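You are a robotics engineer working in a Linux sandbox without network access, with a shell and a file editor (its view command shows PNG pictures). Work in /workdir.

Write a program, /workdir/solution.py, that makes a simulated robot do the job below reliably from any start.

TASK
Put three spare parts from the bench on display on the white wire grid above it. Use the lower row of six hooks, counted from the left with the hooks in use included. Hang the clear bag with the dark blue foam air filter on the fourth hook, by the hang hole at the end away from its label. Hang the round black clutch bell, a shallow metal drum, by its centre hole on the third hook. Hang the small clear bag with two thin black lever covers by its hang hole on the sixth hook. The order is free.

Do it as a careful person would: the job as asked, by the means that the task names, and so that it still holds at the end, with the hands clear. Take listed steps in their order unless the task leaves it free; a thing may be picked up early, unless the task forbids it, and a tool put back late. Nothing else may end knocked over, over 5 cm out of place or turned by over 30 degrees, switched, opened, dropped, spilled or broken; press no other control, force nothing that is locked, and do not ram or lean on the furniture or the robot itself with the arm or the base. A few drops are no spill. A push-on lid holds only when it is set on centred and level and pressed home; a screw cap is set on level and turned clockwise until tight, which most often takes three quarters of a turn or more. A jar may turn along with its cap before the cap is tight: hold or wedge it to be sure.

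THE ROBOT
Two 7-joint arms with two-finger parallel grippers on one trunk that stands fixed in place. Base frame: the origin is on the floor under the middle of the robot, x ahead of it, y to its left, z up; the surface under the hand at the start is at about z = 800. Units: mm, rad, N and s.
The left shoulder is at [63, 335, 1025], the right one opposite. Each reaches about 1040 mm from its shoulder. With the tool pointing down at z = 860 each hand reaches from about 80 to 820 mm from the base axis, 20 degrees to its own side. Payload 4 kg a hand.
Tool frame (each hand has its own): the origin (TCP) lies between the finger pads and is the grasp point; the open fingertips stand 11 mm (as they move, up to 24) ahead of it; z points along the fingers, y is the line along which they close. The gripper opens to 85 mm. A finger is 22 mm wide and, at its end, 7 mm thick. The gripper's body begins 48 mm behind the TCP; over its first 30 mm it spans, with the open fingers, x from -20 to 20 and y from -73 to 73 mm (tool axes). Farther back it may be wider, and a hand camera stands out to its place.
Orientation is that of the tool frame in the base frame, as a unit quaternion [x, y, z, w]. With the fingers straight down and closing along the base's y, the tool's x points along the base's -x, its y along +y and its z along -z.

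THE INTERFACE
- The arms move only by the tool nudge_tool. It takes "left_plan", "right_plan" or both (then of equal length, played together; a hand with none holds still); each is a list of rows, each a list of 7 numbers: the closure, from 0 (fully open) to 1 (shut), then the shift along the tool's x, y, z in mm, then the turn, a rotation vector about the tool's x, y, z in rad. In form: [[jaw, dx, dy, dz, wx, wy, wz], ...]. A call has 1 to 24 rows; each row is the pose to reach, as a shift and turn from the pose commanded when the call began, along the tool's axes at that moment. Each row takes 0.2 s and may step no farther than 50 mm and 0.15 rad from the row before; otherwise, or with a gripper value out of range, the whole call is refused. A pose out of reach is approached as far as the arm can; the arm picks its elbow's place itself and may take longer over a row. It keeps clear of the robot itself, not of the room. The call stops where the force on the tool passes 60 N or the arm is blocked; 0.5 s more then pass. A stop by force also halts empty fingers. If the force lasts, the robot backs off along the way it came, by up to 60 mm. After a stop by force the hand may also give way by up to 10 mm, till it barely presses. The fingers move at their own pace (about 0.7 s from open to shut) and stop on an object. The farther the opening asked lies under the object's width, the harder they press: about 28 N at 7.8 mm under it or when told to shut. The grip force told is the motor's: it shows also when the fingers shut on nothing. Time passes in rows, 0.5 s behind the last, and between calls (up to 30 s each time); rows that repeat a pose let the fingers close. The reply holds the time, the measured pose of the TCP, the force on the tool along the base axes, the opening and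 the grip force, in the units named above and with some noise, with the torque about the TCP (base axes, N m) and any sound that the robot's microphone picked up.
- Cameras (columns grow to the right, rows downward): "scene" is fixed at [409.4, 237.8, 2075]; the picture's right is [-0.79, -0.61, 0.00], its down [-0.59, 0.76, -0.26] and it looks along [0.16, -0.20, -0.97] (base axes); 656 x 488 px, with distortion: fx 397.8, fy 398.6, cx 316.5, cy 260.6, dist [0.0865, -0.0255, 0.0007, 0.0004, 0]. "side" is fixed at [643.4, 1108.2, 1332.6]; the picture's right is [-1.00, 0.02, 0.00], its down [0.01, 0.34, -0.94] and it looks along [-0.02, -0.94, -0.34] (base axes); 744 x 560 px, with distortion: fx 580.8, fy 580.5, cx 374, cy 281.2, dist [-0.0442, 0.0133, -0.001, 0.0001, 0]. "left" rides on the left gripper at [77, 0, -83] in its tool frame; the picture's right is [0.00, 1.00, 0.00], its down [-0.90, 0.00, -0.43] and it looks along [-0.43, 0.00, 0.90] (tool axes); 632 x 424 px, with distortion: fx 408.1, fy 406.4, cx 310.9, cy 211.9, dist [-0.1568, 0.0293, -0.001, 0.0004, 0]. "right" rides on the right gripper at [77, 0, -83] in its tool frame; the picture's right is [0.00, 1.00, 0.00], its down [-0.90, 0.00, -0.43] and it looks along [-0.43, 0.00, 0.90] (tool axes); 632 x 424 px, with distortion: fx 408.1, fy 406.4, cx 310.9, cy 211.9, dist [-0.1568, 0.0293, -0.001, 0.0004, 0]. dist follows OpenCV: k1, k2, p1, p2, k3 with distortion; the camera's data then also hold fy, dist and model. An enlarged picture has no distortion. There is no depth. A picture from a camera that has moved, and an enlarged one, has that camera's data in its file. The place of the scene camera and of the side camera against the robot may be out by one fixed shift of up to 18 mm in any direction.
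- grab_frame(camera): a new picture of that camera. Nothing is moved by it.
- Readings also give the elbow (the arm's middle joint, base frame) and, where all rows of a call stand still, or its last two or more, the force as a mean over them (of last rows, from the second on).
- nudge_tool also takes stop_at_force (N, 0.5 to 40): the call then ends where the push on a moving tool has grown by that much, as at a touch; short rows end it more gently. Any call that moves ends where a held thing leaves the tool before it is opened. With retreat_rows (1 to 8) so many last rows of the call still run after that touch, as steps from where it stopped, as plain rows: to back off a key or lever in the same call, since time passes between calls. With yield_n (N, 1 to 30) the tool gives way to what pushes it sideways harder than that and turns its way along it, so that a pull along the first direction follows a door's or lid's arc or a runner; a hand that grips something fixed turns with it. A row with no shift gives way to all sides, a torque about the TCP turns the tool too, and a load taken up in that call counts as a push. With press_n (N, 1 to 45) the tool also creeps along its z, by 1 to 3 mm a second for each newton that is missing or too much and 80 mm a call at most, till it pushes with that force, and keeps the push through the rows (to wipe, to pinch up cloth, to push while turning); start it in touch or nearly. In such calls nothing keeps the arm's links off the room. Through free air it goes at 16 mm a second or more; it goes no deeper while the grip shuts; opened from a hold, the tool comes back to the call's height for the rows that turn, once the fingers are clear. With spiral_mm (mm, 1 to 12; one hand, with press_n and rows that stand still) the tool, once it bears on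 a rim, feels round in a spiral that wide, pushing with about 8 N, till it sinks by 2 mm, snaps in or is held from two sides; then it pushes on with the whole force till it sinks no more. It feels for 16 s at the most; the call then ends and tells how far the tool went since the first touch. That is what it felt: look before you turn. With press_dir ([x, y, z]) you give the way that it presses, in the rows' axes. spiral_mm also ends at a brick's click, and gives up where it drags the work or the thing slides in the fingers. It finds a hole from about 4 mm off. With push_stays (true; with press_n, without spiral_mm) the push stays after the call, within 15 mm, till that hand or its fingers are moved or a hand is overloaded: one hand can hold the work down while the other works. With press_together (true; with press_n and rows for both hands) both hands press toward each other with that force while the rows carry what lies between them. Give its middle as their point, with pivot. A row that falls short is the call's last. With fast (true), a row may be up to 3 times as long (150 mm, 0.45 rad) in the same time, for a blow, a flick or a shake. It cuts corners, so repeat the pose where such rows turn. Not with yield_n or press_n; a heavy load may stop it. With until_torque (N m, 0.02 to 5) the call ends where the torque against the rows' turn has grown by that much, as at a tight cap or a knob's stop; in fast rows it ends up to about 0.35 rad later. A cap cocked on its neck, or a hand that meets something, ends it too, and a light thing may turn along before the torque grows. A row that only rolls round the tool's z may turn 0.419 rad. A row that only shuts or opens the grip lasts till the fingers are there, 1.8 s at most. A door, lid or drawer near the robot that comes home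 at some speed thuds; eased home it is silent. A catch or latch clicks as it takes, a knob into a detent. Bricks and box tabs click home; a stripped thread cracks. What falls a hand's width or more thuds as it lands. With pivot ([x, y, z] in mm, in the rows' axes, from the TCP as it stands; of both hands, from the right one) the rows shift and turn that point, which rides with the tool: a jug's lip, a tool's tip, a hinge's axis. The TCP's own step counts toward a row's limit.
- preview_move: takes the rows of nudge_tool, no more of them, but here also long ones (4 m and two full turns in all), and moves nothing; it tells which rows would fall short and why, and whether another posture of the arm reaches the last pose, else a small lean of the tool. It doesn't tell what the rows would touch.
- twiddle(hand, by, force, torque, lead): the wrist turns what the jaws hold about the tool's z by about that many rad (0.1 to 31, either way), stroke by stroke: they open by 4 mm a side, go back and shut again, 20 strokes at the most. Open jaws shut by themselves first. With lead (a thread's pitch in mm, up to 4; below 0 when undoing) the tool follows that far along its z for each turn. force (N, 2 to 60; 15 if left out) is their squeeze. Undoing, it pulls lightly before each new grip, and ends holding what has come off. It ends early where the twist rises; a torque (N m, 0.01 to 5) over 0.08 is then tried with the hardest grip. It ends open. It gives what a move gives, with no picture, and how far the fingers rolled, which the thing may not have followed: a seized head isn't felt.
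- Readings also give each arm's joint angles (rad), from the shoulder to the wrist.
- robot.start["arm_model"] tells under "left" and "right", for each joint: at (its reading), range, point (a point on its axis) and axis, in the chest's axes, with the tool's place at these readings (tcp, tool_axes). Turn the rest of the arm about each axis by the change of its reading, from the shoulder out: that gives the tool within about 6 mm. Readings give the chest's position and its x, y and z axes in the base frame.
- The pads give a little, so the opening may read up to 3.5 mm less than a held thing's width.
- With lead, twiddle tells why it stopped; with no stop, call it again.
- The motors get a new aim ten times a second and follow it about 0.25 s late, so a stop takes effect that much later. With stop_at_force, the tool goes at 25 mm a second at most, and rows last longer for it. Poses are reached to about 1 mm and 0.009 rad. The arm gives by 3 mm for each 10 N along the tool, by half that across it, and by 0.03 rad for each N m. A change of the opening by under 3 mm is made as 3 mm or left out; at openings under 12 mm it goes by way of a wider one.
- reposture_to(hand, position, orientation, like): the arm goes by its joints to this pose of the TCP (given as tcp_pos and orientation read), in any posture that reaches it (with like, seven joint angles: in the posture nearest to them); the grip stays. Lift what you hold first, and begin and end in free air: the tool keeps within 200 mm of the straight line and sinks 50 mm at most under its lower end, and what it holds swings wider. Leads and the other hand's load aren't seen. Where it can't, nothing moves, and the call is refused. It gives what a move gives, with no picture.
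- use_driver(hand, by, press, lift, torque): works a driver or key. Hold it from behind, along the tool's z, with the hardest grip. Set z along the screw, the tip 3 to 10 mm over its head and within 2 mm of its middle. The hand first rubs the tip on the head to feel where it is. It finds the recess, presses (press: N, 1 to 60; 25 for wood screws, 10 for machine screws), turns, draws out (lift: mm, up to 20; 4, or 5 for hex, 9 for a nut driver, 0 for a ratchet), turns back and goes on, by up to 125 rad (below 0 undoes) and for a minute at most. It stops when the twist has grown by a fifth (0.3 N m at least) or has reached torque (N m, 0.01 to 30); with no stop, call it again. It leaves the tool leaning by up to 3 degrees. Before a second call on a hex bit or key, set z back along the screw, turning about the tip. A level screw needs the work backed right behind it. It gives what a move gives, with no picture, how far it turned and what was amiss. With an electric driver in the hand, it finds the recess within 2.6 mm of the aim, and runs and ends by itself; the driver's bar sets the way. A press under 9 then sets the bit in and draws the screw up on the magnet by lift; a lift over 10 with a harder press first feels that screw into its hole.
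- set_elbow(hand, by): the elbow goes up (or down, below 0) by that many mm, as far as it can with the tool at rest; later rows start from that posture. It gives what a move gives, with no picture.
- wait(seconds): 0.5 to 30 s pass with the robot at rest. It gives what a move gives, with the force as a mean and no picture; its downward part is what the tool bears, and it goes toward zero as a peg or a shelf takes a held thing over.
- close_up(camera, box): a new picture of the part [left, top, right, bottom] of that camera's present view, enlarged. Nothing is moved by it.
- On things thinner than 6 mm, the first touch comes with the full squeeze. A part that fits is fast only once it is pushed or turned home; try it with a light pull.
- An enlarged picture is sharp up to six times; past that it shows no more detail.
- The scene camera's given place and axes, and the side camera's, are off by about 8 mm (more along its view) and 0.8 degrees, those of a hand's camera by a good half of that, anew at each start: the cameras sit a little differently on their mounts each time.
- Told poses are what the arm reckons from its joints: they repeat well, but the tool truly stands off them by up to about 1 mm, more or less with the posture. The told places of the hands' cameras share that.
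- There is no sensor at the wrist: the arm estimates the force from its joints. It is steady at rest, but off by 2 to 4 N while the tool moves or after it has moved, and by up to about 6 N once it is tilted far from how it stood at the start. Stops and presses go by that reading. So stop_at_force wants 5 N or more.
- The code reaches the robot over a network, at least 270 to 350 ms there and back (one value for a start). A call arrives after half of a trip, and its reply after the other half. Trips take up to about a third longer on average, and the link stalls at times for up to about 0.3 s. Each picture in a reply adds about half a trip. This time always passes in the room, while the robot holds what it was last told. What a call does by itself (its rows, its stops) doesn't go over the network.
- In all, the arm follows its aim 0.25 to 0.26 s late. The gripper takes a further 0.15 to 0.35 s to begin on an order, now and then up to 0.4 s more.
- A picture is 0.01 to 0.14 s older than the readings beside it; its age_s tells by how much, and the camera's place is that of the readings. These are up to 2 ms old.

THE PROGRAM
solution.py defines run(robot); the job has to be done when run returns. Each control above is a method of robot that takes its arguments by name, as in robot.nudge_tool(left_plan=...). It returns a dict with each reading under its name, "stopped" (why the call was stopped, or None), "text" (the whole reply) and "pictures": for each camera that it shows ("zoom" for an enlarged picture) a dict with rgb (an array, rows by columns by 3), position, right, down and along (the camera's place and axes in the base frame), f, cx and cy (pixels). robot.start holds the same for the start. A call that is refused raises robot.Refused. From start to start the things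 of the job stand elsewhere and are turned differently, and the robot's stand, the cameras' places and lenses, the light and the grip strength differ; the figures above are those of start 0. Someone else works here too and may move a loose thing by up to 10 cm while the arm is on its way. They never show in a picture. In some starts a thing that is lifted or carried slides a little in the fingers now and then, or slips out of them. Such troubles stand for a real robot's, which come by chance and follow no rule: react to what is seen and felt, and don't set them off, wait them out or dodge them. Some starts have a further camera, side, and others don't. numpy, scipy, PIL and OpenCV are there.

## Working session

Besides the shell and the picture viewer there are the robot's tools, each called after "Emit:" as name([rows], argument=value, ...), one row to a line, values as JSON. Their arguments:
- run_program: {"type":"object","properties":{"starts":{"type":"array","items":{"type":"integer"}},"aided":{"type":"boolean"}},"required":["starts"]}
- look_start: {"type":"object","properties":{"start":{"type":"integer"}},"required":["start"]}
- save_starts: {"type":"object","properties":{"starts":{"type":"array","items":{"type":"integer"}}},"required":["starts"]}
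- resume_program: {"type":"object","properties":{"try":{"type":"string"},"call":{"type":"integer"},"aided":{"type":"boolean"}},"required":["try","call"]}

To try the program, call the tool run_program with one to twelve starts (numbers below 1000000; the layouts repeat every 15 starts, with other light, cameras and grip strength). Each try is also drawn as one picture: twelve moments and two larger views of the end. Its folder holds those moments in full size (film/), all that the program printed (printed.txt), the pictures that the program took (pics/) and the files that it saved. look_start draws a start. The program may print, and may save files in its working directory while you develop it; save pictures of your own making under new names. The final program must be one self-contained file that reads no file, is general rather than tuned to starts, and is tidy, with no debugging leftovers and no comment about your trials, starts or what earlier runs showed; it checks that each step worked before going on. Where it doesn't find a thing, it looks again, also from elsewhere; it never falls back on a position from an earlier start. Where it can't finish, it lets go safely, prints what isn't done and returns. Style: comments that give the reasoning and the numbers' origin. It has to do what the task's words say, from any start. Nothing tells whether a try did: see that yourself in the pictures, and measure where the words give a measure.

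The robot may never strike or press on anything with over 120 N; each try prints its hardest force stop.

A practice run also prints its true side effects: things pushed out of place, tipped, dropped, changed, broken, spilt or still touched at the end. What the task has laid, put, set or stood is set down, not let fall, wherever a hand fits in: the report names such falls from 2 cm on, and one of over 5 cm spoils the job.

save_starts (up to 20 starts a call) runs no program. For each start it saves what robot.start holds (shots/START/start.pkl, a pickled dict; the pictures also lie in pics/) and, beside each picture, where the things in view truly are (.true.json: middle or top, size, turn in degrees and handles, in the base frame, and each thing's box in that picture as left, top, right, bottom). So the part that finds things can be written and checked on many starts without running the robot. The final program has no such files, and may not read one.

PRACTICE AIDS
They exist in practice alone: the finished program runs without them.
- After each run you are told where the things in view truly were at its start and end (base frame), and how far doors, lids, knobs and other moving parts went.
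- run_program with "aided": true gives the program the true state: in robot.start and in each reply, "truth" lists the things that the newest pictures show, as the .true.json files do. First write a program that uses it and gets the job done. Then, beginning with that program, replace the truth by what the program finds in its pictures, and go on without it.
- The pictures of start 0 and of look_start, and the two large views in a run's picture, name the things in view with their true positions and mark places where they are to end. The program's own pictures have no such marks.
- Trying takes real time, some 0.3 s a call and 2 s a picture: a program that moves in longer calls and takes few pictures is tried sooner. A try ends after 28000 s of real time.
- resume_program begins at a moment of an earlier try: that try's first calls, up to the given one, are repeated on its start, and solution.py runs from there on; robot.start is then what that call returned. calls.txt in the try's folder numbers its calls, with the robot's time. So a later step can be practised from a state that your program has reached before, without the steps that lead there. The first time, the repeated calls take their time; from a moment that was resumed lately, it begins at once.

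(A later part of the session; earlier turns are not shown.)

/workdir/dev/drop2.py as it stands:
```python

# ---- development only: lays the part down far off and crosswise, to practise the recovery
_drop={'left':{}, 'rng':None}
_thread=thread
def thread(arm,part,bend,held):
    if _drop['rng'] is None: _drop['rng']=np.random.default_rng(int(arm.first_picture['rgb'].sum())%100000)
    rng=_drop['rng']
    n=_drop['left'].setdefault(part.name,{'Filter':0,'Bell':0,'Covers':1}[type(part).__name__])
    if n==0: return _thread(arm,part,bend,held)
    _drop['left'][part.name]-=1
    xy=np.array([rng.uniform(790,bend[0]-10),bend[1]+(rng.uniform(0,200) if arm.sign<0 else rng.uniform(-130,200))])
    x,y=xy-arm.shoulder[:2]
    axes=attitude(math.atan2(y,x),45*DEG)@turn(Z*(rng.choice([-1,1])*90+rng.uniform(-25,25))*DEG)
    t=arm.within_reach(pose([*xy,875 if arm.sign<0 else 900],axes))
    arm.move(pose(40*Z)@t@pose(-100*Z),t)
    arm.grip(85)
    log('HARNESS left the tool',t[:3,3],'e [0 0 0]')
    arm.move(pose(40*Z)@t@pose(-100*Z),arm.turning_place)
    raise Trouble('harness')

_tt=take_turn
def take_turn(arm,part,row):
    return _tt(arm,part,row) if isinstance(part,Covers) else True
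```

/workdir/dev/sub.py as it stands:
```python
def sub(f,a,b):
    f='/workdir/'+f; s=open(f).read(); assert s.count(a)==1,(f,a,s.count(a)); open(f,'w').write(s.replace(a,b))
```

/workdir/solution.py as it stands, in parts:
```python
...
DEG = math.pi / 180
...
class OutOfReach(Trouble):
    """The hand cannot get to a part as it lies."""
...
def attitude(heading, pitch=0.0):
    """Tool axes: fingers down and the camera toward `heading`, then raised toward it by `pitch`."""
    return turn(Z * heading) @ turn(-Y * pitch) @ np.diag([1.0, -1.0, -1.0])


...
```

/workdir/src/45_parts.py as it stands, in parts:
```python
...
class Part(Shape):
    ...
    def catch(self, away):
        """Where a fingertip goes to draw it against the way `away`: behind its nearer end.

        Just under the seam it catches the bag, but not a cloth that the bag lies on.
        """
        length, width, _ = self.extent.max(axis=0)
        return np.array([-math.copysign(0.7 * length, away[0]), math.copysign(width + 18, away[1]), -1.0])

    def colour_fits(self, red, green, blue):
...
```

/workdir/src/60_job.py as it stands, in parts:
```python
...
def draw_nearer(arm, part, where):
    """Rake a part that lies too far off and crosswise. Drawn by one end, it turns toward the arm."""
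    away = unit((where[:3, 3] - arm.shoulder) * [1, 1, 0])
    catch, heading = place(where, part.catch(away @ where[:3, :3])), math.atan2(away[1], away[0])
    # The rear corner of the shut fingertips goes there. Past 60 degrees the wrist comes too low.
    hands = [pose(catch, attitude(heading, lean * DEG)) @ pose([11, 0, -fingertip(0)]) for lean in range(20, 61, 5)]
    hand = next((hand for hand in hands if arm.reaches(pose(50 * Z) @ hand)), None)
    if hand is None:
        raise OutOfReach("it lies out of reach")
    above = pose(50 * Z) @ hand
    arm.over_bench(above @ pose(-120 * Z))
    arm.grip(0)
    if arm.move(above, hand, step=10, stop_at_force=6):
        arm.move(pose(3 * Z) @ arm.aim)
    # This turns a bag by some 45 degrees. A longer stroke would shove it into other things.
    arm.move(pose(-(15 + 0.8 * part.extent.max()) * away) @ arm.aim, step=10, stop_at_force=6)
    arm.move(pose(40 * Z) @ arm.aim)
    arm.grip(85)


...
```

Emit:
run_program(starts=[200,201,202,203,206,208,211,212], aided=true)

```text
start 200: the program ran to its end; ended at 345 s after 147 calls; force stops 0; side effects: none; picture: runs/034_start200/film.png
truly, at the start (base frame, mm): air filter pack middle [621.0, 330.0, 808.0], turned -90.0 degrees; fourth lower bench hook top [980.0, 75.0, 1130.0], turned -90.0 degrees; clutch bell middle [429.0, 431.0, 812.0], turned 124.0 degrees; third lower bench hook top [980.0, 225.0, 1130.0], turned -90.0 degrees; lever cover pack middle [400.0, -109.0, 808.0], turned -14.0 degrees; sixth lower bench hook top [980.0, -225.0, 1130.0], turned -90.0 degrees
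truly, at the end (base frame, mm): air filter pack middle [621.0, 330.0, 808.0], turned -90.0 degrees; fourth lower bench hook top [980.0, 75.0, 1130.0], turned -90.0 degrees; clutch bell middle [429.0, 431.0, 812.0], turned 124.0 degrees; third lower bench hook top [980.0, 225.0, 1130.0], turned -90.0 degrees; lever cover pack middle [965.0, -225.0, 1065.0], turned -90.0 degrees; sixth lower bench hook top [980.0, -225.0, 1130.0], turned -90.0 degrees; indicator bulb middle [650.0, -476.0, 832.0], turned 180.0 degrees; indicator bulb middle [650.0, -511.0, 832.0], turned 180.0 degrees; blackened bulb middle [650.0, -546.0, 832.0], turned 180.0 degrees; front brake pad pack middle [632.0, 476.0, 805.0], turned -87.0 degrees; bulb rack middle [650.0, -530.0, 812.0], turned 180.0 degrees; bearing pack middle [624.0, 629.0, 806.0], turned -93.0 degrees
truly, parts that move: plugs drawer slides from 0 (shut) to 330 (open) mm: 0 at the start, 0 to 0 on the way, 0 at the end; sundries drawer slides from 0 (shut) to 330 (open) mm: 0 at the start, 0 to 0 on the way, 0 at the end; tester power switch turns from -12 (shut) to 12 (open) degrees: -12 at the start, -12 to -12 on the way, -12 at the end; degreaser spray bottle trigger turns from 0 (shut) to 20 (open) degrees: -0 at the start, -0 to -0 on the way, -0 at the end; test button slides from 0 (shut) to 4 (open) mm: -0 at the start, -0 to -0 on the way, -0 at the end
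the bag of lever covers: harness
the bag of lever covers: it has to be drawn nearer first
the bag of lever covers: it has to be fetched back first
the bag of lever covers: seen hanging on hook 6

start 201: the program ran to its end; ended at 486 s after 192 calls; force stops 0; side effects: none; picture: runs/034_start201/film.png
truly, at the start (base frame, mm): air filter pack middle [623.0, 260.0, 808.0], turned -90.0 degrees; fourth lower bench hook top [1030.0, 25.0, 1130.0], turned -90.0 degrees; clutch bell middle [486.0, 42.0, 812.0], turned -166.0 degrees; third lower bench hook top [1030.0, 175.0, 1130.0], turned -90.0 degrees; lever cover pack middle [421.0, -134.0, 808.0], turned 86.0 degrees; sixth lower bench hook top [1030.0, -275.0, 1130.0], turned -90.0 degrees
truly, at the end (base frame, mm): air filter pack middle [623.0, 260.0, 808.0], turned -90.0 degrees; fourth lower bench hook top [1030.0, 25.0, 1130.0], turned -90.0 degrees; clutch bell middle [486.0, 42.0, 812.0], turned -166.0 degrees; third lower bench hook top [1030.0, 175.0, 1130.0], turned -90.0 degrees; lever cover pack middle [1015.0, -275.0, 1065.0], turned -90.0 degrees; sixth lower bench hook top [1030.0, -275.0, 1130.0], turned -90.0 degrees; front brake pad pack middle [634.0, 406.0, 805.0], turned -87.0 degrees; indicator bulb middle [700.0, -527.0, 832.0], turned 180.0 degrees; indicator bulb middle [700.0, -562.0, 832.0], turned 180.0 degrees; blackened bulb middle [700.0, -597.0, 832.0], turned 180.0 degrees; bulb rack middle [700.0, -580.0, 812.0], turned 180.0 degrees; sundries drawer middle [493.0, -382.0, 679.0], slid to 0.0 (shut 0.0, open 330.0)
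truly, parts that move: sundries drawer slides from 0 (shut) to 330 (open) mm: 0 at the start, 0 to 0 on the way, 0 at the end; plugs drawer slides from 0 (shut) to 330 (open) mm: 0 at the start, 0 to 0 on the way, 0 at the end; brakes drawer slides from 0 (shut) to 330 (open) mm: 0 at the start, 0 to 0 on the way, 0 at the end; degreaser spray bottle trigger turns from 0 (shut) to 20 (open) degrees: -0 at the start, -0 to -0 on the way, -0 at the end; tester power switch turns from -12 (shut) to 12 (open) degrees: -12 at the start, -12 to -12 on the way, -12 at the end; test button slides from 0 (shut) to 4 (open) mm: -0 at the start, -0 to -0 on the way, -0 at the end
the bag of lever covers: harness
the bag of lever covers: it has to be drawn nearer first
the bag of lever covers: it has to be drawn nearer first
the bag of lever covers: it has to be drawn nearer first
the bag of lever covers: it has to be drawn nearer first
the bag of lever covers: it has to be drawn nearer first
the bag of lever covers: it has to be fetched back first
the bag of lever covers: seen hanging on hook 6

start 202: the program ran to its end; ended at 348 s after 148 calls; force stops 0; side effects: none; picture: runs/034_start202/film.png
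truly, at the start (base frame, mm): air filter pack middle [532.0, 310.0, 808.0], turned -90.0 degrees; fourth lower bench hook top [980.0, 75.0, 1130.0], turned -90.0 degrees; clutch bell middle [340.0, 463.0, 812.0], turned 45.0 degrees; third lower bench hook top [980.0, 225.0, 1130.0], turned -90.0 degrees; lever cover pack middle [350.0, -64.0, 808.0], turned -52.0 degrees; sixth lower bench hook top [980.0, -225.0, 1130.0], turned -90.0 degrees
truly, at the end (base frame, mm): air filter pack middle [532.0, 310.0, 808.0], turned -90.0 degrees; fourth lower bench hook top [980.0, 75.0, 1130.0], turned -90.0 degrees; clutch bell middle [340.0, 463.0, 812.0], turned 45.0 degrees; third lower bench hook top [980.0, 225.0, 1130.0], turned -90.0 degrees; lever cover pack middle [964.0, -225.0, 1065.0], turned -90.0 degrees; sixth lower bench hook top [980.0, -225.0, 1130.0], turned -90.0 degrees; front brake pad pack middle [543.0, 456.0, 805.0], turned -87.0 degrees; bearing pack middle [535.0, 609.0, 806.0], turned -93.0 degrees; indicator bulb middle [650.0, -476.0, 832.0], turned 180.0 degrees; indicator bulb middle [650.0, -511.0, 832.0], turned 180.0 degrees; blackened bulb middle [650.0, -546.0, 832.0], turned 180.0 degrees; bulb rack middle [650.0, -530.0, 812.0], turned 180.0 degrees
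truly, parts that move: plugs drawer slides from 0 (shut) to 330 (open) mm: 0 at the start, 0 to 0 on the way, 0 at the end; sundries drawer slides from 0 (shut) to 330 (open) mm: 0 at the start, 0 to 0 on the way, 0 at the end; degreaser spray bottle trigger turns from 0 (shut) to 20 (open) degrees: -0 at the start, -0 to -0 on the way, -0 at the end; tester power switch turns from -12 (shut) to 12 (open) degrees: -12 at the start, -12 to -12 on the way, -12 at the end; test button slides from 0 (shut) to 4 (open) mm: -0 at the start, -0 to -0 on the way, -0 at the end
the bag of lever covers: harness
the bag of lever covers: it has to be drawn nearer first
the bag of lever covers: it has to be fetched back first
the bag of lever covers: seen hanging on hook 6

start 203: the program ran to its end; ended at 468 s after 177 calls; force stops 0; side effects: none; picture: runs/034_start203/film.png
truly, at the start (base frame, mm): air filter pack middle [520.0, 360.0, 808.0], turned -90.0 degrees; fourth lower bench hook top [980.0, 125.0, 1130.0], turned -90.0 degrees; clutch bell middle [312.0, 379.0, 812.0], turned 71.0 degrees; third lower bench hook top [980.0, 275.0, 1130.0], turned -90.0 degrees; lever cover pack middle [430.0, 44.0, 808.0], turned 169.0 degrees; sixth lower bench hook top [980.0, -175.0, 1130.0], turned -90.0 degrees
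truly, at the end (base frame, mm): air filter pack middle [520.0, 360.0, 808.0], turned -90.0 degrees; fourth lower bench hook top [980.0, 125.0, 1130.0], turned -90.0 degrees; clutch bell middle [312.0, 379.0, 812.0], turned 71.0 degrees; third lower bench hook top [980.0, 275.0, 1130.0], turned -90.0 degrees; lever cover pack middle [965.0, -175.0, 1065.0], turned -90.0 degrees; sixth lower bench hook top [980.0, -175.0, 1130.0], turned -90.0 degrees; front brake pad pack middle [531.0, 506.0, 805.0], turned -87.0 degrees; bearing pack middle [523.0, 659.0, 806.0], turned -93.0 degrees; blackened bulb middle [650.0, -496.0, 832.0], turned 180.0 degrees; indicator bulb middle [650.0, -461.0, 832.0], turned 180.0 degrees; indicator bulb middle [650.0, -426.0, 832.0], turned 180.0 degrees; bulb rack middle [650.0, -480.0, 812.0], turned 180.0 degrees; 743 drive belt pack middle [561.0, 211.0, 811.0], turned -83.0 degrees
truly, parts that move: plugs drawer slides from 0 (shut) to 330 (open) mm: 0 at the start, 0 to 0 on the way, 0 at the end; sundries drawer slides from 0 (shut) to 330 (open) mm: 0 at the start, 0 to 0 on the way, 0 at the end; tester power switch turns from -12 (shut) to 12 (open) degrees: -12 at the start, -12 to -12 on the way, -12 at the end; degreaser spray bottle trigger turns from 0 (shut) to 20 (open) degrees: -0 at the start, -0 to -0 on the way, -0 at the end; test button slides from 0 (shut) to 4 (open) mm: -0 at the start, -0 to -0 on the way, -0 at the end
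the bag of lever covers: harness
the bag of lever covers: it has to be drawn nearer first
the bag of lever covers: it has to be drawn nearer first
the bag of lever covers: it has to be drawn nearer first
the bag of lever covers: it has to be fetched back first
the bag of lever covers: seen hanging on hook 6

start 206: the program ran to its end; ended at 512 s after 197 calls; force stops 0; side effects: none; picture: runs/034_start206/film.png
truly, at the start (base frame, mm): air filter pack middle [524.0, 310.0, 808.0], turned -90.0 degrees; fourth lower bench hook top [980.0, 75.0, 1130.0], turned -90.0 degrees; clutch bell middle [317.0, 320.0, 812.0], turned -47.0 degrees; third lower bench hook top [980.0, 225.0, 1130.0], turned -90.0 degrees; lever cover pack middle [353.0, 116.0, 808.0], turned -33.0 degrees; sixth lower bench hook top [980.0, -225.0, 1130.0], turned -90.0 degrees
truly, at the end (base frame, mm): air filter pack middle [524.0, 310.0, 808.0], turned -90.0 degrees; fourth lower bench hook top [980.0, 75.0, 1130.0], turned -90.0 degrees; clutch bell middle [317.0, 320.0, 812.0], turned -47.0 degrees; third lower bench hook top [980.0, 225.0, 1130.0], turned -90.0 degrees; lever cover pack middle [941.0, -225.0, 1065.0], turned -125.0 degrees; sixth lower bench hook top [980.0, -225.0, 1130.0], turned -90.0 degrees; front brake pad pack middle [535.0, 456.0, 805.0], turned -87.0 degrees; bearing pack middle [527.0, 609.0, 806.0], turned -93.0 degrees; indicator bulb middle [650.0, -476.0, 832.0], turned 180.0 degrees; indicator bulb middle [650.0, -511.0, 832.0], turned 180.0 degrees; blackened bulb middle [650.0, -546.0, 832.0], turned 180.0 degrees; bulb rack middle [650.0, -530.0, 812.0], turned 180.0 degrees; stock slip pad middle [503.0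, 780.0, 804.0], turned -87.0 degrees
truly, parts that move: plugs drawer slides from 0 (shut) to 330 (open) mm: 0 at the start, 0 to 0 on the way, 0 at the end; sundries drawer slides from 0 (shut) to 330 (open) mm: 0 at the start, 0 to 0 on the way, 0 at the end; degreaser spray bottle trigger turns from 0 (shut) to 20 (open) degrees: -0 at the start, -0 to -0 on the way, -0 at the end; tester power switch turns from -12 (shut) to 12 (open) degrees: -12 at the start, -12 to -12 on the way, -12 at the end; test button slides from 0 (shut) to 4 (open) mm: -0 at the start, -0 to -0 on the way, -0 at the end
the bag of lever covers: harness
the bag of lever covers: it has to be drawn nearer first
the bag of lever covers: it has to be drawn nearer first
the bag of lever covers: it has to be drawn nearer first
the bag of lever covers: it has to be drawn nearer first
the bag of lever covers: it has to be drawn nearer first
the bag of lever covers: it has to be fetched back first
the bag of lever covers: it was not in the fingers
the bag of lever covers: seen hanging on hook 6

start 208: the program ran to its end; ended at 380 s after 159 calls; force stops 0; side effects: yellow cloth hook was pushed out of place; picture: runs/034_start208/film.png
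truly, at the start (base frame, mm): air filter pack middle [583.0, 310.0, 808.0], turned -90.0 degrees; fourth lower bench hook top [980.0, 75.0, 1130.0], turned -90.0 degrees; clutch bell middle [312.0, 451.0, 812.0], turned 71.0 degrees; third lower bench hook top [980.0, 225.0, 1130.0], turned -90.0 degrees; lever cover pack middle [356.0, -67.0, 808.0], turned -15.0 degrees; sixth lower bench hook top [980.0, -225.0, 1130.0], turned -90.0 degrees
truly, at the end (base frame, mm): air filter pack middle [583.0, 310.0, 808.0], turned -90.0 degrees; fourth lower bench hook top [980.0, 75.0, 1130.0], turned -90.0 degrees; clutch bell middle [312.0, 451.0, 812.0], turned 71.0 degrees; third lower bench hook top [980.0, 225.0, 1130.0], turned -90.0 degrees; lever cover pack middle [964.0, -225.0, 1065.0], turned -90.0 degrees; sixth lower bench hook top [980.0, -225.0, 1130.0], turned -90.0 degrees; front brake pad pack middle [594.0, 456.0, 805.0], turned -87.0 degrees; bearing pack middle [586.0, 609.0, 806.0], turned -93.0 degrees; indicator bulb middle [650.0, -476.0, 832.0], turned 180.0 degrees; indicator bulb middle [650.0, -511.0, 832.0], turned 180.0 degrees; blackened bulb middle [650.0, -546.0, 832.0], turned 180.0 degrees; bulb rack middle [650.0, -530.0, 812.0], turned 180.0 degrees
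truly, parts that move: plugs drawer slides from 0 (shut) to 330 (open) mm: 0 at the start, 0 to 0 on the way, 0 at the end; sundries drawer slides from 0 (shut) to 330 (open) mm: 0 at the start, 0 to 0 on the way, 0 at the end; degreaser spray bottle trigger turns from 0 (shut) to 20 (open) degrees: -0 at the start, -0 to -0 on the way, -0 at the end; tester power switch turns from -12 (shut) to 12 (open) degrees: -12 at the start, -12 to -12 on the way, -12 at the end; test button slides from 0 (shut) to 4 (open) mm: -0 at the start, -0 to -0 on the way, -0 at the end
the bag of lever covers: harness
the bag of lever covers: it has to be drawn nearer first
the bag of lever covers: it has to be drawn nearer first
the bag of lever covers: it has to be fetched back first
the bag of lever covers: seen hanging on hook 6

start 211: the program ran to its end; ended at 382 s after 157 calls; force stops 0; side effects: none; picture: runs/034_start211/film.png
truly, at the start (base frame, mm): air filter pack middle [498.0, 310.0, 808.0], turned -90.0 degrees; fourth lower bench hook top [980.0, 75.0, 1130.0], turned -90.0 degrees; clutch bell middle [315.0, 276.0, 812.0], turned -17.0 degrees; third lower bench hook top [980.0, 225.0, 1130.0], turned -90.0 degrees; lever cover pack middle [426.0, 17.0, 808.0], turned -96.0 degrees; sixth lower bench hook top [980.0, -225.0, 1130.0], turned -90.0 degrees; 743 drive belt pack middle [539.0, 161.0, 811.0], turned -83.0 degrees
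truly, at the end (base frame, mm): air filter pack middle [498.0, 310.0, 808.0], turned -90.0 degrees; fourth lower bench hook top [980.0, 75.0, 1130.0], turned -90.0 degrees; clutch bell middle [315.0, 276.0, 812.0], turned -17.0 degrees; third lower bench hook top [980.0, 225.0, 1130.0], turned -90.0 degrees; lever cover pack middle [965.0, -225.0, 1065.0], turned -90.0 degrees; sixth lower bench hook top [980.0, -225.0, 1130.0], turned -90.0 degrees; front brake pad pack middle [509.0, 456.0, 805.0], turned -87.0 degrees; bearing pack middle [501.0, 609.0, 806.0], turned -93.0 degrees; indicator bulb middle [650.0, -476.0, 832.0], turned 180.0 degrees; indicator bulb middle [650.0, -511.0, 832.0], turned 180.0 degrees; blackened bulb middle [650.0, -546.0, 832.0], turned 180.0 degrees; bulb rack middle [650.0, -530.0, 812.0], turned 180.0 degrees
truly, parts that move: plugs drawer slides from 0 (shut) to 330 (open) mm: 0 at the start, 0 to 0 on the way, 0 at the end; sundries drawer slides from 0 (shut) to 330 (open) mm: 0 at the start, 0 to 0 on the way, 0 at the end; degreaser spray bottle trigger turns from 0 (shut) to 20 (open) degrees: -0 at the start, -0 to -0 on the way, -0 at the end; tester power switch turns from -12 (shut) to 12 (open) degrees: -12 at the start, -12 to -12 on the way, -12 at the end; test button slides from 0 (shut) to 4 (open) mm: -0 at the start, -0 to -0 on the way, -0 at the end
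the bag of lever covers: harness
the bag of lever covers: it has to be drawn nearer first
the bag of lever covers: it has to be drawn nearer first
the bag of lever covers: it has to be fetched back first
the bag of lever covers: seen hanging on hook 6

start 212: the program ran to its end; ended at 510 s after 201 calls; force stops 0; side effects: none; picture: runs/034_start212/film.png
truly, at the start (base frame, mm): air filter pack middle [625.0, 360.0, 808.0], turned -90.0 degrees; fourth lower bench hook top [1030.0, 125.0, 1130.0], turned -90.0 degrees; clutch bell middle [401.0, 407.0, 812.0], turned -115.0 degrees; third lower bench hook top [1030.0, 275.0, 1130.0], turned -90.0 degrees; lever cover pack middle [371.0, 181.0, 808.0], turned -10.0 degrees; sixth lower bench hook top [1030.0, -175.0, 1130.0], turned -90.0 degrees
truly, at the end (base frame, mm): air filter pack middle [625.0, 360.0, 808.0], turned -90.0 degrees; fourth lower bench hook top [1030.0, 125.0, 1130.0], turned -90.0 degrees; clutch bell middle [401.0, 407.0, 812.0], turned -115.0 degrees; third lower bench hook top [1030.0, 275.0, 1130.0], turned -90.0 degrees; lever cover pack middle [1014.0, -175.0, 1065.0], turned -90.0 degrees; sixth lower bench hook top [1030.0, -175.0, 1130.0], turned -90.0 degrees; front brake pad pack middle [636.0, 506.0, 805.0], turned -87.0 degrees; blackened bulb middle [700.0, -497.0, 832.0], turned 180.0 degrees; indicator bulb middle [700.0, -462.0, 832.0], turned 180.0 degrees; indicator bulb middle [700.0, -427.0, 832.0], turned 180.0 degrees; bearing pack middle [628.0, 659.0, 806.0], turned -93.0 degrees; bulb rack middle [700.0, -480.0, 812.0], turned 180.0 degrees
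truly, parts that move: plugs drawer slides from 0 (shut) to 330 (open) mm: 0 at the start, 0 to 0 on the way, 0 at the end; sundries drawer slides from 0 (shut) to 330 (open) mm: 0 at the start, 0 to 0 on the way, 0 at the end; tester power switch turns from -12 (shut) to 12 (open) degrees: -12 at the start, -12 to -12 on the way, -12 at the end; degreaser spray bottle trigger turns from 0 (shut) to 20 (open) degrees: -0 at the start, -0 to -0 on the way, -0 at the end; test button slides from 0 (shut) to 4 (open) mm: -0 at the start, -0 to -0 on the way, -0 at the end
the bag of lever covers: harness
the bag of lever covers: it has to be drawn nearer first
the bag of lever covers: it has to be drawn nearer first
the bag of lever covers: it has to be drawn nearer first
the bag of lever covers: it has to be drawn nearer first
the bag of lever covers: it has to be drawn nearer first
the bag of lever covers: it has to be fetched back first
the bag of lever covers: seen hanging on hook 6
```

```bash
cd /workdir; tail -42 runs/034_start206/log.txt | grep -v "pic v" | cut -c1-215; for s in 201 206 212; do echo == $s; grep "= draw_nearer\|= search" runs/034_start$s/log.txt | cut -c1-130; done
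```

```text
  = still_there [335.9  94.8 808.4][  -0.    -0.  -123.6] TRUE [336.0, 94.0, 808.0] yaw 236.0 tilt 0 cpu 0.1
  . r t 466.5 [336.2  94.5 830.5] e [-0.4  0.1 -0.5] F [0.3, -1.2, -1.8] w 52.3 q 0.43 1.00 -1.09 1.57 0.95 1.18 2.40  
  . r t 468.2 [336.2  94.5 830.5] e [-0.3  0.6  0.9] F [0.4, -1.1, 0.7] w 40.1 q 0.42 1.00 -1.10 1.57 0.95 1.18 2.40  
  . r t 469.9 [336.2  94.5 905.5] e [0.3 0.2 0.4] F [-1.7, -1.4, -1.5] w 40.1 q 0.41 0.90 -1.17 1.48 0.84 1.31 2.48  
 = pick [ 0.  -0.  23.2][180.   0.   0.] TRUE [336.0, 95.0, 882.0] yaw 237.0 tilt 0 cpu 0.2
   fit Covers [336.6  94.8 882.1][   0.2   -0.5 -123.3] share 0.96 moved [-0.1  0.  -0.3][ 0.2 -0.2  0.3]
   fit Covers [336.6  94.8 882.1][   0.2   -0.5 -123.3] share 0.96 moved [ 0.1  0.  -0.2][ 0.2 -0.2  0.3]
  = see_in_hand [-0.1 -0.  23.5] hole [60.5 -0.3 23.4] turn [ 0.2 -0.2  0.3] TRUE in hand [ 0.1  0.6 23.9] tilt 0
  . r t 481.2 [ 580. -180.  930.] e [-0.2  0.4 -0.5] F [-2.2, -1.0, -1.3] w 40.1 q -0.24 0.92 -1.13 1.31 0.81 1.41 -0.85  
   fit Covers [ 579.7 -179.5  903.4][ 0.1 -0.3  0. ] share 0.94 moved [-0.2  0.1  0.1][ 0.  -0.1  0.1]
   fit Covers [ 579.7 -179.5  903.4][ 0.1 -0.3  0. ] share 0.94 moved [0.1 0.1 0.2][ 0.  -0.1  0.1]
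  = see_in_hand [-0.2 -0.1 26.1] hole [60.4 -0.2 26. ] turn [ 0.  -0.1  0.1] TRUE in hand [ 0.2  0.5 25.5] tilt 0
 = carry None TRUE [580.0, -180.0, 904.0] yaw 0.0 tilt 0 cpu 0.4
   . r t 485.9 [ 859.6 -225.6 1086.3] e [-0.3  0.9 -0.4] F [-0.8, -1.6, 1.2] w 40.1 q -0.20 0.82 -0.69 1.58 2.61 0.75 -2.28  
    fit Covers [ 885.  -224.6 1081.2][ -0.  -80.2   0.4] share 0.95 moved [-0.2  0.   0.1][ 0.  -0.2  0.1]
    fit Covers [ 885.  -224.6 1081.2][ -0.  -80.2   0.4] share 0.95 moved [0.  0.  1.2][ 0.  -2.2  0.1]
   = see_in_hand [-0.2 -0.  26.1] hole [60.4 -0.1 25.9] turn [ 0.  -0.2  0.1] TRUE in hand [-0.3 -0.5 26.2] tilt 80
   . r t 487.8 [ 871.5 -225.7 1084.5] e [-0.4  0.5 -0.3] F [0.3, -2.1, 1.9] w 40.1 q -0.19 0.84 -0.68 1.54 2.60 0.74 -2.26  
    fit Covers [ 896.6 -224.8 1079.5][ -0.  -80.2   0.4] share 0.95 moved [-0.  0.  1.][ 0. -2. -0.]
    fit Covers [ 896.6 -224.8 1079.5][ -0.  -80.2   0.4] share 0.95 moved [-0.3  0.   0. ][ 0.  0. -0.]
   = see_in_hand [-0.2 -0.  26.1] hole [60.4 -0.1 25.9] turn [ 0.  -0.2  0.1] TRUE in hand [ 0.2 -0.1 25.3] tilt 80
   . r t 492.1 [ 894.  -225.7 1073.4] e [-0.8  0.3  1. ] F [-0.1, -2.8, 3.0] w 0.0 q -0.16 0.88 -0.65 1.46 2.61 0.70 -2.26 stopped in row 15 (right hand): the held thing left the tool; the commanded 
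    EXC look_in_hand Trouble('it was not in the fingers')
   EXC thread Trouble('it was not in the fingers')
  EXC hang Trouble('it was not in the fingers')
 . r t 494.4 [ 863.7 -225.5 1079.7] e [-0.2 -0.1  0.3] F [1.7, -3.4, 1.5] w 0.0 q -0.19 0.83 -0.68 1.57 2.62 0.76 -2.29  
 . r t 495.6 [ 863.7 -225.5 1079.7] e [-0.1  0.  -0.3] F [1.9, -3.2, 1.4] w 0.0 q -0.19 0.83 -0.68 1.57 2.62 0.76 -2.29  
  . r t 497.3 [ 781.5 -225.6 1134.6] e [-0.3  0.   0.7] F [1.4, -0.4, 1.3] w 0.0 q -0.12 0.49 -0.53 1.68 2.11 0.48 -2.05  
  . r t 499.4 [ 781.5 -225.6 1134.6] e [-0.1  0.   0. ] F [1.5, -1.3, 1.3] w 84.7 q -0.12 0.49 -0.53 1.68 2.11 0.48 -2.05  
  fit Covers [ 942.3 -225.1 1064.3][-27.2 -87.5 -26. ] share 1.00 moved [3.  0.5 7. ][-33.9  -0.3   0.7]
  = wire_in_hole (3.3, 17.9) TRUE [941.0, -225.0, 1065.0] yaw -35.0 tilt 90 cpu 0.0
 = hangs True TRUE [941.0, -225.0, 1065.0] yaw -35.0 tilt 90 cpu 0.2
 . r t 501.6 [ 750.8 -225.6 1152.1] e [-0.1  0.8  0.1] F [0.3, -2.1, 0.5] w 84.7 q -0.24 0.58 -0.73 1.93 2.65 0.97 -2.47  
= display None TRUE [941.0, -225.0, 1065.0] yaw -35.0 tilt 90 cpu 48.7
. r t 506.2 [ 580. -180.  930.] e [ 0.8 -0.1 -0.8] F [0.1, -0.2, 1.0] w 84.7 q -0.18 0.83 -0.94 1.31 0.66 1.32 -0.75  
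. r t 511.3 [ 380. -480. 1100.] e [-0.5 -0.1 -0.2] F [0.3, -1.6, 0.3] w 84.7 q -1.47 0.47 -1.56 1.55 0.47 1.58 -0.09  
== 201
 = search [ 421.9 -133.9  810. ][ -0.6   0.4 176. ] TRUE [421.0, -134.0, 808.0] yaw 176.0 tilt 0 cpu 0.9
 = search [ 934.3 -209.3  810.8][ -0.7   0.4 -82.9] TRUE [936.0, -210.0, 808.0] yaw -83.0 tilt 0 cpu 19.0
 = draw_nearer None TRUE [908.0, -208.0, 808.0] yaw 252.0 tilt 0 cpu 0.0
 = search [ 906.5 -207.8  810. ][  -1.     0.2 -108.1] TRUE [908.0, -208.0, 808.0] yaw 252.0 tilt 0 cpu 2.1
 = draw_nearer None TRUE [899.0, -206.0, 808.0] yaw 242.0 tilt 0 cpu 0.0
 = search [ 898.3 -205.3  809.7][  -0.7    0.3 -118.1] TRUE [899.0, -206.0, 808.0] yaw 242.0 tilt 0 cpu 2.5
 = draw_nearer None TRUE [898.0, -207.0, 808.0] yaw 239.0 tilt 0 cpu 0.0
 = search [ 897.6 -206.1  809.4][  -0.7    0.4 -120.8] TRUE [898.0, -207.0, 808.0] yaw 239.0 tilt 0 cpu 2.6
 = draw_nearer None TRUE [897.0, -210.0, 808.0] yaw 235.0 tilt 0 cpu 0.0
 = search [ 896.1 -209.   809.4][  -0.7    0.4 -125.4] TRUE [897.0, -210.0, 808.0] yaw 235.0 tilt 0 cpu 2.8
 = draw_nearer None TRUE [897.0, -213.0, 808.0] yaw 231.0 tilt 0 cpu 0.0
 = search [ 896.4 -211.7  809.6][  -0.8    0.2 -129.3] TRUE [897.0, -213.0, 808.0] yaw 231.0 tilt 0 cpu 2.6
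 = search [ 447.9 -136.7  808.5][ 0.  -0.4 -3.4] TRUE [448.0, -138.0, 808.0] yaw -3.0 tilt 0 cpu 1.7
== 206
 = search [353.7 116.  808.1][-0.2 -0.2 57.4] TRUE [353.0, 116.0, 808.0] yaw 57.0 tilt 0 cpu 2.3
 = search [877.7 -44.  808.9][ -0.2  -0.4 -86.4] TRUE [877.0, -43.0, 808.0] yaw -86.0 tilt 0 cpu 20.4
 = draw_nearer None TRUE [856.0, -44.0, 808.0] yaw 255.0 tilt 0 cpu 0.0
 = search [856.5 -44.6 809.4][  -0.8   -0.3 -104.9] TRUE [856.0, -44.0, 808.0] yaw 255.0 tilt 0 cpu 2.8
 = draw_nearer None TRUE [851.0, -47.0, 808.0] yaw 251.0 tilt 0 cpu 0.0
 = search [851.7 -47.6 809.3][  -0.8   -0.2 -108.8] TRUE [851.0, -47.0, 808.0] yaw 251.0 tilt 0 cpu 2.9
 = draw_nearer None TRUE [851.0, -49.0, 808.0] yaw 249.0 tilt 0 cpu 0.0
 = search [852.1 -49.5 809.2][  -0.7   -0.3 -110.7] TRUE [851.0, -49.0, 808.0] yaw 249.0 tilt 0 cpu 3.2
 = draw_nearer None TRUE [853.0, -51.0, 808.0] yaw 247.0 tilt 0 cpu 0.0
 = search [853.3 -51.5 809.8][  -0.5   -0.4 -112.6] TRUE [853.0, -51.0, 808.0] yaw 247.0 tilt 0 cpu 2.9
 = draw_nearer None TRUE [853.0, -51.0, 808.0] yaw 247.0 tilt 0 cpu 0.0
 = search [853.7 -52.1 809.5][  -0.5   -0.3 -113.1] TRUE [853.0, -51.0, 808.0] yaw 247.0 tilt 0 cpu 3.0
 = search [337.5  94.4 809.6][   0.9   -1.  -123.5] TRUE [336.0, 94.0, 808.0] yaw 236.0 tilt 0 cpu 2.4
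== 212
 = search [372.5 180.5 808. ][-0.3  0.2 80.4] TRUE [371.0, 181.0, 808.0] yaw 80.0 tilt 0 cpu 2.6
 = search [ 962.2 -134.2  808.1][ -0.2  -0.2 -92.1] TRUE [962.0, -133.0, 808.0] yaw 268.0 tilt 0 cpu 25.1
 = draw_nearer None TRUE [939.0, -129.0, 808.0] yaw 249.0 tilt 0 cpu 0.0
 = search [ 939.8 -130.9  809.2][  -0.4   -0.3 -111.5] TRUE [939.0, -129.0, 808.0] yaw 249.0 tilt 0 cpu 1.7
 = draw_nearer None TRUE [938.0, -130.0, 808.0] yaw 248.0 tilt 0 cpu 0.0
 = search [ 938.5 -131.7  808.9][  -0.6   -0.2 -112.5] TRUE [938.0, -130.0, 808.0] yaw 248.0 tilt 0 cpu 2.3
 = draw_nearer None TRUE [936.0, -130.0, 808.0] yaw 243.0 tilt 0 cpu 0.0
 = search [ 935.6 -131.5  808.8][  -0.8   -0.  -116.8] TRUE [936.0, -130.0, 808.0] yaw 243.0 tilt 0 cpu 2.4
 = draw_nearer None TRUE [924.0, -136.0, 808.0] yaw 226.0 tilt 0 cpu 0.0
 = search [ 924.7 -136.8  808.3][  -0.3    0.2 -134.1] TRUE [924.0, -136.0, 808.0] yaw 226.0 tilt 0 cpu 2.9
 = draw_nearer None TRUE [919.0, -154.0, 808.0] yaw 203.0 tilt 0 cpu 0.0
 = search [ 920.  -155.6  808.7][  -0.4   -0.7 -157.3] TRUE [919.0, -154.0, 808.0] yaw 203.0 tilt 0 cpu 2.9
 = search [368.9 156.3 808.6][  0.2  -1.5 -98. ] TRUE [368.0, 157.0, 808.0] yaw 262.0 tilt 0 cpu 1.6
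```

```bash
cd /workdir; cat > /tmp/e.py <<'E'
exec(open('dev/sub.py').read())
sub('src/45_parts.py','''        return np.array([-math.copysign(0.7 * length, away[0]), math.copysign(width + 18, away[1]), -1.0])
''','''        border = [-math.copysign(0.7 * length, away[0]), math.copysign(width, away[1]), -1.0]
        return border + 18 * away / max(abs(away[1]), 0.5)
''')
sub('src/60_job.py','(15 + 0.8 * part.extent.max())','(20 + 0.8 * part.extent.max())')
sub('dev/drop2.py',"{'Filter':0,'Bell':0,'Covers':1}","{'Filter':0,'Bell':1,'Covers':1}")
sub('dev/drop2.py',"    t=arm.within_reach","""    if part.is_round:
        xy=np.array([bend[0]+40,bend[1]+rng.uniform(-50,50)]); axes=attitude(0,20*DEG); _drop['force']=True
    t=arm.within_reach""")
sub('dev/drop2.py',"isinstance(part,Covers)","not isinstance(part,Filter)")
open('dev/drop2.py','a').write('''
_cg=choose_grasp
def choose_grasp(arm,part,where):
    if _drop.pop('force',False): raise OutOfReach('forced')
    return _cg(arm,part,where)
''')
E
python3 /tmp/e.py; cat src/*.py dev/dbg.py dev/drop2.py > solution.py; python3 -c "import ast;ast.parse(open('solution.py').read())"
```

```text
(no output)
```

Emit:
run_program(starts=[201,206,208,212], aided=true)

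```text
start 201: the program ran to its end; ended at 601 s after 259 calls; force stops 0; side effects: none; picture: runs/035_start201/film.png
truly, at the start (base frame, mm): air filter pack middle [623.0, 260.0, 808.0], turned -90.0 degrees; fourth lower bench hook top [1030.0, 25.0, 1130.0], turned -90.0 degrees; clutch bell middle [486.0, 42.0, 812.0], turned -166.0 degrees; third lower bench hook top [1030.0, 175.0, 1130.0], turned -90.0 degrees; lever cover pack middle [421.0, -134.0, 808.0], turned 86.0 degrees; sixth lower bench hook top [1030.0, -275.0, 1130.0], turned -90.0 degrees
truly, at the end (base frame, mm): air filter pack middle [623.0, 260.0, 808.0], turned -90.0 degrees; fourth lower bench hook top [1030.0, 25.0, 1130.0], turned -90.0 degrees; clutch bell middle [1012.0, 175.0, 1123.0], turned -90.0 degrees; third lower bench hook top [1030.0, 175.0, 1130.0], turned -90.0 degrees; lever cover pack middle [1014.0, -275.0, 1065.0], turned -90.0 degrees; sixth lower bench hook top [1030.0, -275.0, 1130.0], turned -90.0 degrees; front brake pad pack middle [634.0, 406.0, 805.0], turned -87.0 degrees; indicator bulb middle [700.0, -527.0, 832.0], turned 180.0 degrees; indicator bulb middle [700.0, -562.0, 832.0], turned 180.0 degrees; blackened bulb middle [700.0, -597.0, 832.0], turned 180.0 degrees; bulb rack middle [700.0, -580.0, 812.0], turned 180.0 degrees; sundries drawer middle [493.0, -382.0, 679.0], slid to 0.0 (shut 0.0, open 330.0)
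truly, parts that move: sundries drawer slides from 0 (shut) to 330 (open) mm: 0 at the start, 0 to 0 on the way, 0 at the end; plugs drawer slides from 0 (shut) to 330 (open) mm: 0 at the start, 0 to 0 on the way, 0 at the end; brakes drawer slides from 0 (shut) to 330 (open) mm: 0 at the start, 0 to 0 on the way, 0 at the end; degreaser spray bottle trigger turns from 0 (shut) to 20 (open) degrees: -0 at the start, -0 to -0 on the way, -0 at the end; tester power switch turns from -12 (shut) to 12 (open) degrees: -12 at the start, -12 to -12 on the way, -12 at the end; test button slides from 0 (shut) to 4 (open) mm: -0 at the start, -0 to -0 on the way, -0 at the end
the clutch bell: harness
the clutch bell: it has to be drawn nearer first
the clutch bell: it has to be fetched back first
the clutch bell: seen hanging on hook 3
the bag of lever covers: harness
the bag of lever covers: it has to be drawn nearer first
the bag of lever covers: it has to be fetched back first
the bag of lever covers: seen hanging on hook 6

start 206: the program ran to its end; ended at 734 s after 301 calls; force stops 0; side effects: none; picture: runs/035_start206/film.png
truly, at the start (base frame, mm): air filter pack middle [524.0, 310.0, 808.0], turned -90.0 degrees; fourth lower bench hook top [980.0, 75.0, 1130.0], turned -90.0 degrees; clutch bell middle [317.0, 320.0, 812.0], turned -47.0 degrees; third lower bench hook top [980.0, 225.0, 1130.0], turned -90.0 degrees; lever cover pack middle [353.0, 116.0, 808.0], turned -33.0 degrees; sixth lower bench hook top [980.0, -225.0, 1130.0], turned -90.0 degrees
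truly, at the end (base frame, mm): air filter pack middle [524.0, 310.0, 808.0], turned -90.0 degrees; fourth lower bench hook top [980.0, 75.0, 1130.0], turned -90.0 degrees; clutch bell middle [961.0, 224.0, 1123.0], turned -90.0 degrees; third lower bench hook top [980.0, 225.0, 1130.0], turned -90.0 degrees; lever cover pack middle [965.0, -225.0, 1065.0], turned -90.0 degrees; sixth lower bench hook top [980.0, -225.0, 1130.0], turned -90.0 degrees; front brake pad pack middle [535.0, 456.0, 805.0], turned -87.0 degrees; bearing pack middle [527.0, 609.0, 806.0], turned -93.0 degrees; indicator bulb middle [650.0, -476.0, 832.0], turned 180.0 degrees; indicator bulb middle [650.0, -511.0, 832.0], turned 180.0 degrees; blackened bulb middle [650.0, -546.0, 832.0], turned 180.0 degrees; bulb rack middle [650.0, -530.0, 812.0], turned 180.0 degrees; stock slip pad middle [503.0, 780.0, 804.0], turned -87.0 degrees
truly, parts that move: plugs drawer slides from 0 (shut) to 330 (open) mm: 0 at the start, 0 to 0 on the way, 0 at the end; sundries drawer slides from 0 (shut) to 330 (open) mm: 0 at the start, 0 to 0 on the way, 0 at the end; degreaser spray bottle trigger turns from 0 (shut) to 20 (open) degrees: -0 at the start, -0 to -0 on the way, -0 at the end; tester power switch turns from -12 (shut) to 12 (open) degrees: -12 at the start, -12 to -12 on the way, -12 at the end; test button slides from 0 (shut) to 4 (open) mm: -0 at the start, -0 to -0 on the way, -0 at the end
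the clutch bell: harness
the clutch bell: it has to be drawn nearer first
the clutch bell: it has to be fetched back first
the clutch bell: seen hanging on hook 3
the bag of lever covers: harness
the bag of lever covers: it has to be drawn nearer first
the bag of lever covers: it has to be drawn nearer first
the bag of lever covers: it has to be fetched back first
the bag of lever covers: it slid toward the fingertips
the bag of lever covers: seen hanging on hook 6

start 208: the program ran to its end; ended at 574 s after 263 calls; force stops 0; side effects: none; picture: runs/035_start208/film.png
truly, at the start (base frame, mm): air filter pack middle [583.0, 310.0, 808.0], turned -90.0 degrees; fourth lower bench hook top [980.0, 75.0, 1130.0], turned -90.0 degrees; clutch bell middle [312.0, 451.0, 812.0], turned 71.0 degrees; third lower bench hook top [980.0, 225.0, 1130.0], turned -90.0 degrees; lever cover pack middle [356.0, -67.0, 808.0], turned -15.0 degrees; sixth lower bench hook top [980.0, -225.0, 1130.0], turned -90.0 degrees
truly, at the end (base frame, mm): air filter pack middle [583.0, 310.0, 808.0], turned -90.0 degrees; fourth lower bench hook top [980.0, 75.0, 1130.0], turned -90.0 degrees; clutch bell middle [962.0, 225.0, 1123.0], turned 90.0 degrees; third lower bench hook top [980.0, 225.0, 1130.0], turned -90.0 degrees; lever cover pack middle [964.0, -225.0, 1065.0], turned -90.0 degrees; sixth lower bench hook top [980.0, -225.0, 1130.0], turned -90.0 degrees; front brake pad pack middle [594.0, 456.0, 805.0], turned -87.0 degrees; indicator bulb middle [650.0, -476.0, 832.0], turned 180.0 degrees; bearing pack middle [586.0, 609.0, 806.0], turned -93.0 degrees; indicator bulb middle [650.0, -511.0, 832.0], turned 180.0 degrees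; blackened bulb middle [650.0, -546.0, 832.0], turned 180.0 degrees; bulb rack middle [650.0, -530.0, 812.0], turned 180.0 degrees
truly, parts that move: plugs drawer slides from 0 (shut) to 330 (open) mm: 0 at the start, 0 to 0 on the way, 0 at the end; sundries drawer slides from 0 (shut) to 330 (open) mm: 0 at the start, 0 to 0 on the way, 0 at the end; degreaser spray bottle trigger turns from 0 (shut) to 20 (open) degrees: -0 at the start, -0 to -0 on the way, -0 at the end; tester power switch turns from -12 (shut) to 12 (open) degrees: -12 at the start, -12 to -12 on the way, -12 at the end; test button slides from 0 (shut) to 4 (open) mm: -0 at the start, -0 to -0 on the way, -0 at the end; brakes drawer slides from 0 (shut) to 330 (open) mm: 0 at the start, 0 to 0 on the way, 0 at the end
the clutch bell: harness
the clutch bell: it has to be drawn nearer first
the clutch bell: it has to be fetched back first
the clutch bell: seen hanging on hook 3
the bag of lever covers: harness
the bag of lever covers: it has to be drawn nearer first
the bag of lever covers: it has to be fetched back first
the bag of lever covers: seen hanging on hook 6

start 212: the program ran to its end; ended at 1176 s after 448 calls; force stops 0; side effects: none; picture: runs/035_start212/film.png
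truly, at the start (base frame, mm): air filter pack middle [625.0, 360.0, 808.0], turned -90.0 degrees; fourth lower bench hook top [1030.0, 125.0, 1130.0], turned -90.0 degrees; clutch bell middle [401.0, 407.0, 812.0], turned -115.0 degrees; third lower bench hook top [1030.0, 275.0, 1130.0], turned -90.0 degrees; lever cover pack middle [371.0, 181.0, 808.0], turned -10.0 degrees; sixth lower bench hook top [1030.0, -175.0, 1130.0], turned -90.0 degrees
truly, at the end (base frame, mm): air filter pack middle [625.0, 360.0, 808.0], turned -90.0 degrees; fourth lower bench hook top [1030.0, 125.0, 1130.0], turned -90.0 degrees; clutch bell middle [1012.0, 274.0, 1123.0], turned -90.0 degrees; third lower bench hook top [1030.0, 275.0, 1130.0], turned -90.0 degrees; lever cover pack middle [783.0, -85.0, 814.0], turned 154.0 degrees; sixth lower bench hook top [1030.0, -175.0, 1130.0], turned -90.0 degrees; front brake pad pack middle [636.0, 506.0, 805.0], turned -87.0 degrees; blackened bulb middle [700.0, -497.0, 832.0], turned 180.0 degrees; indicator bulb middle [700.0, -462.0, 832.0], turned 180.0 degrees; indicator bulb middle [700.0, -427.0, 832.0], turned 180.0 degrees; bearing pack middle [628.0, 659.0, 806.0], turned -93.0 degrees; bulb rack middle [700.0, -480.0, 812.0], turned 180.0 degrees
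truly, parts that move: plugs drawer slides from 0 (shut) to 330 (open) mm: 0 at the start, 0 to 0 on the way, 0 at the end; sundries drawer slides from 0 (shut) to 330 (open) mm: 0 at the start, 0 to 0 on the way, 0 at the end; tester power switch turns from -12 (shut) to 12 (open) degrees: -12 at the start, -12 to -12 on the way, -12 at the end; degreaser spray bottle trigger turns from 0 (shut) to 20 (open) degrees: -0 at the start, -0 to -0 on the way, -0 at the end; test button slides from 0 (shut) to 4 (open) mm: -0 at the start, -0 to -0 on the way, -0 at the end; brakes drawer slides from 0 (shut) to 330 (open) mm: 0 at the start, 0 to 0 on the way, 0 at the end
the clutch bell: it no longer lay under the hand
the clutch bell: harness
the clutch bell: it has to be drawn nearer first
the clutch bell: it has to be fetched back first
the clutch bell: seen hanging on hook 3
the bag of lever covers: harness
the bag of lever covers: it has to be drawn nearer first
the bag of lever covers: it has to be drawn nearer first
the bag of lever covers: it has to be drawn nearer first
the bag of lever covers: it was no longer where it had been seen
the bag of lever covers: it was no longer where it had been seen
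the bag of lever covers: it was no longer where it had been seen
the bag of lever covers: it was no longer where it had been seen
the bag of lever covers: it was no longer where it had been seen
the bag of lever covers: it was no longer where it had been seen
the bag of lever covers: it was no longer where it had been seen
the bag of lever covers: it was no longer where it had been seen
the bag of lever covers: it was no longer where it had been seen
the bag of lever covers: it was no longer where it had been seen
the bag of lever covers: it was no longer where it had been seen
the bag of lever covers: it kept getting away
the bag of lever covers: it was no longer where it had been seen
the bag of lever covers: it was no longer where it had been seen
the bag of lever covers: it was no longer where it had been seen
the bag of lever covers: it was no longer where it had been seen
the bag of lever covers: it was no longer where it had been seen
the bag of lever covers: it was no longer where it had been seen
the bag of lever covers: it was no longer where it had been seen
the bag of lever covers: it was no longer where it had been seen
the bag of lever covers: it was no longer where it had been seen
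the bag of lever covers: it was no longer where it had been seen
the bag of lever covers: it was no longer where it had been seen
the bag of lever covers: it was no longer where it had been seen
the bag of lever covers: it was no longer where it had been seen
the bag of lever covers: it was no longer where it had been seen
the bag of lever covers: it was no longer where it had been seen
the bag of lever covers: it kept getting away
NOT DONE: the bag of lever covers is not on hook 6
```

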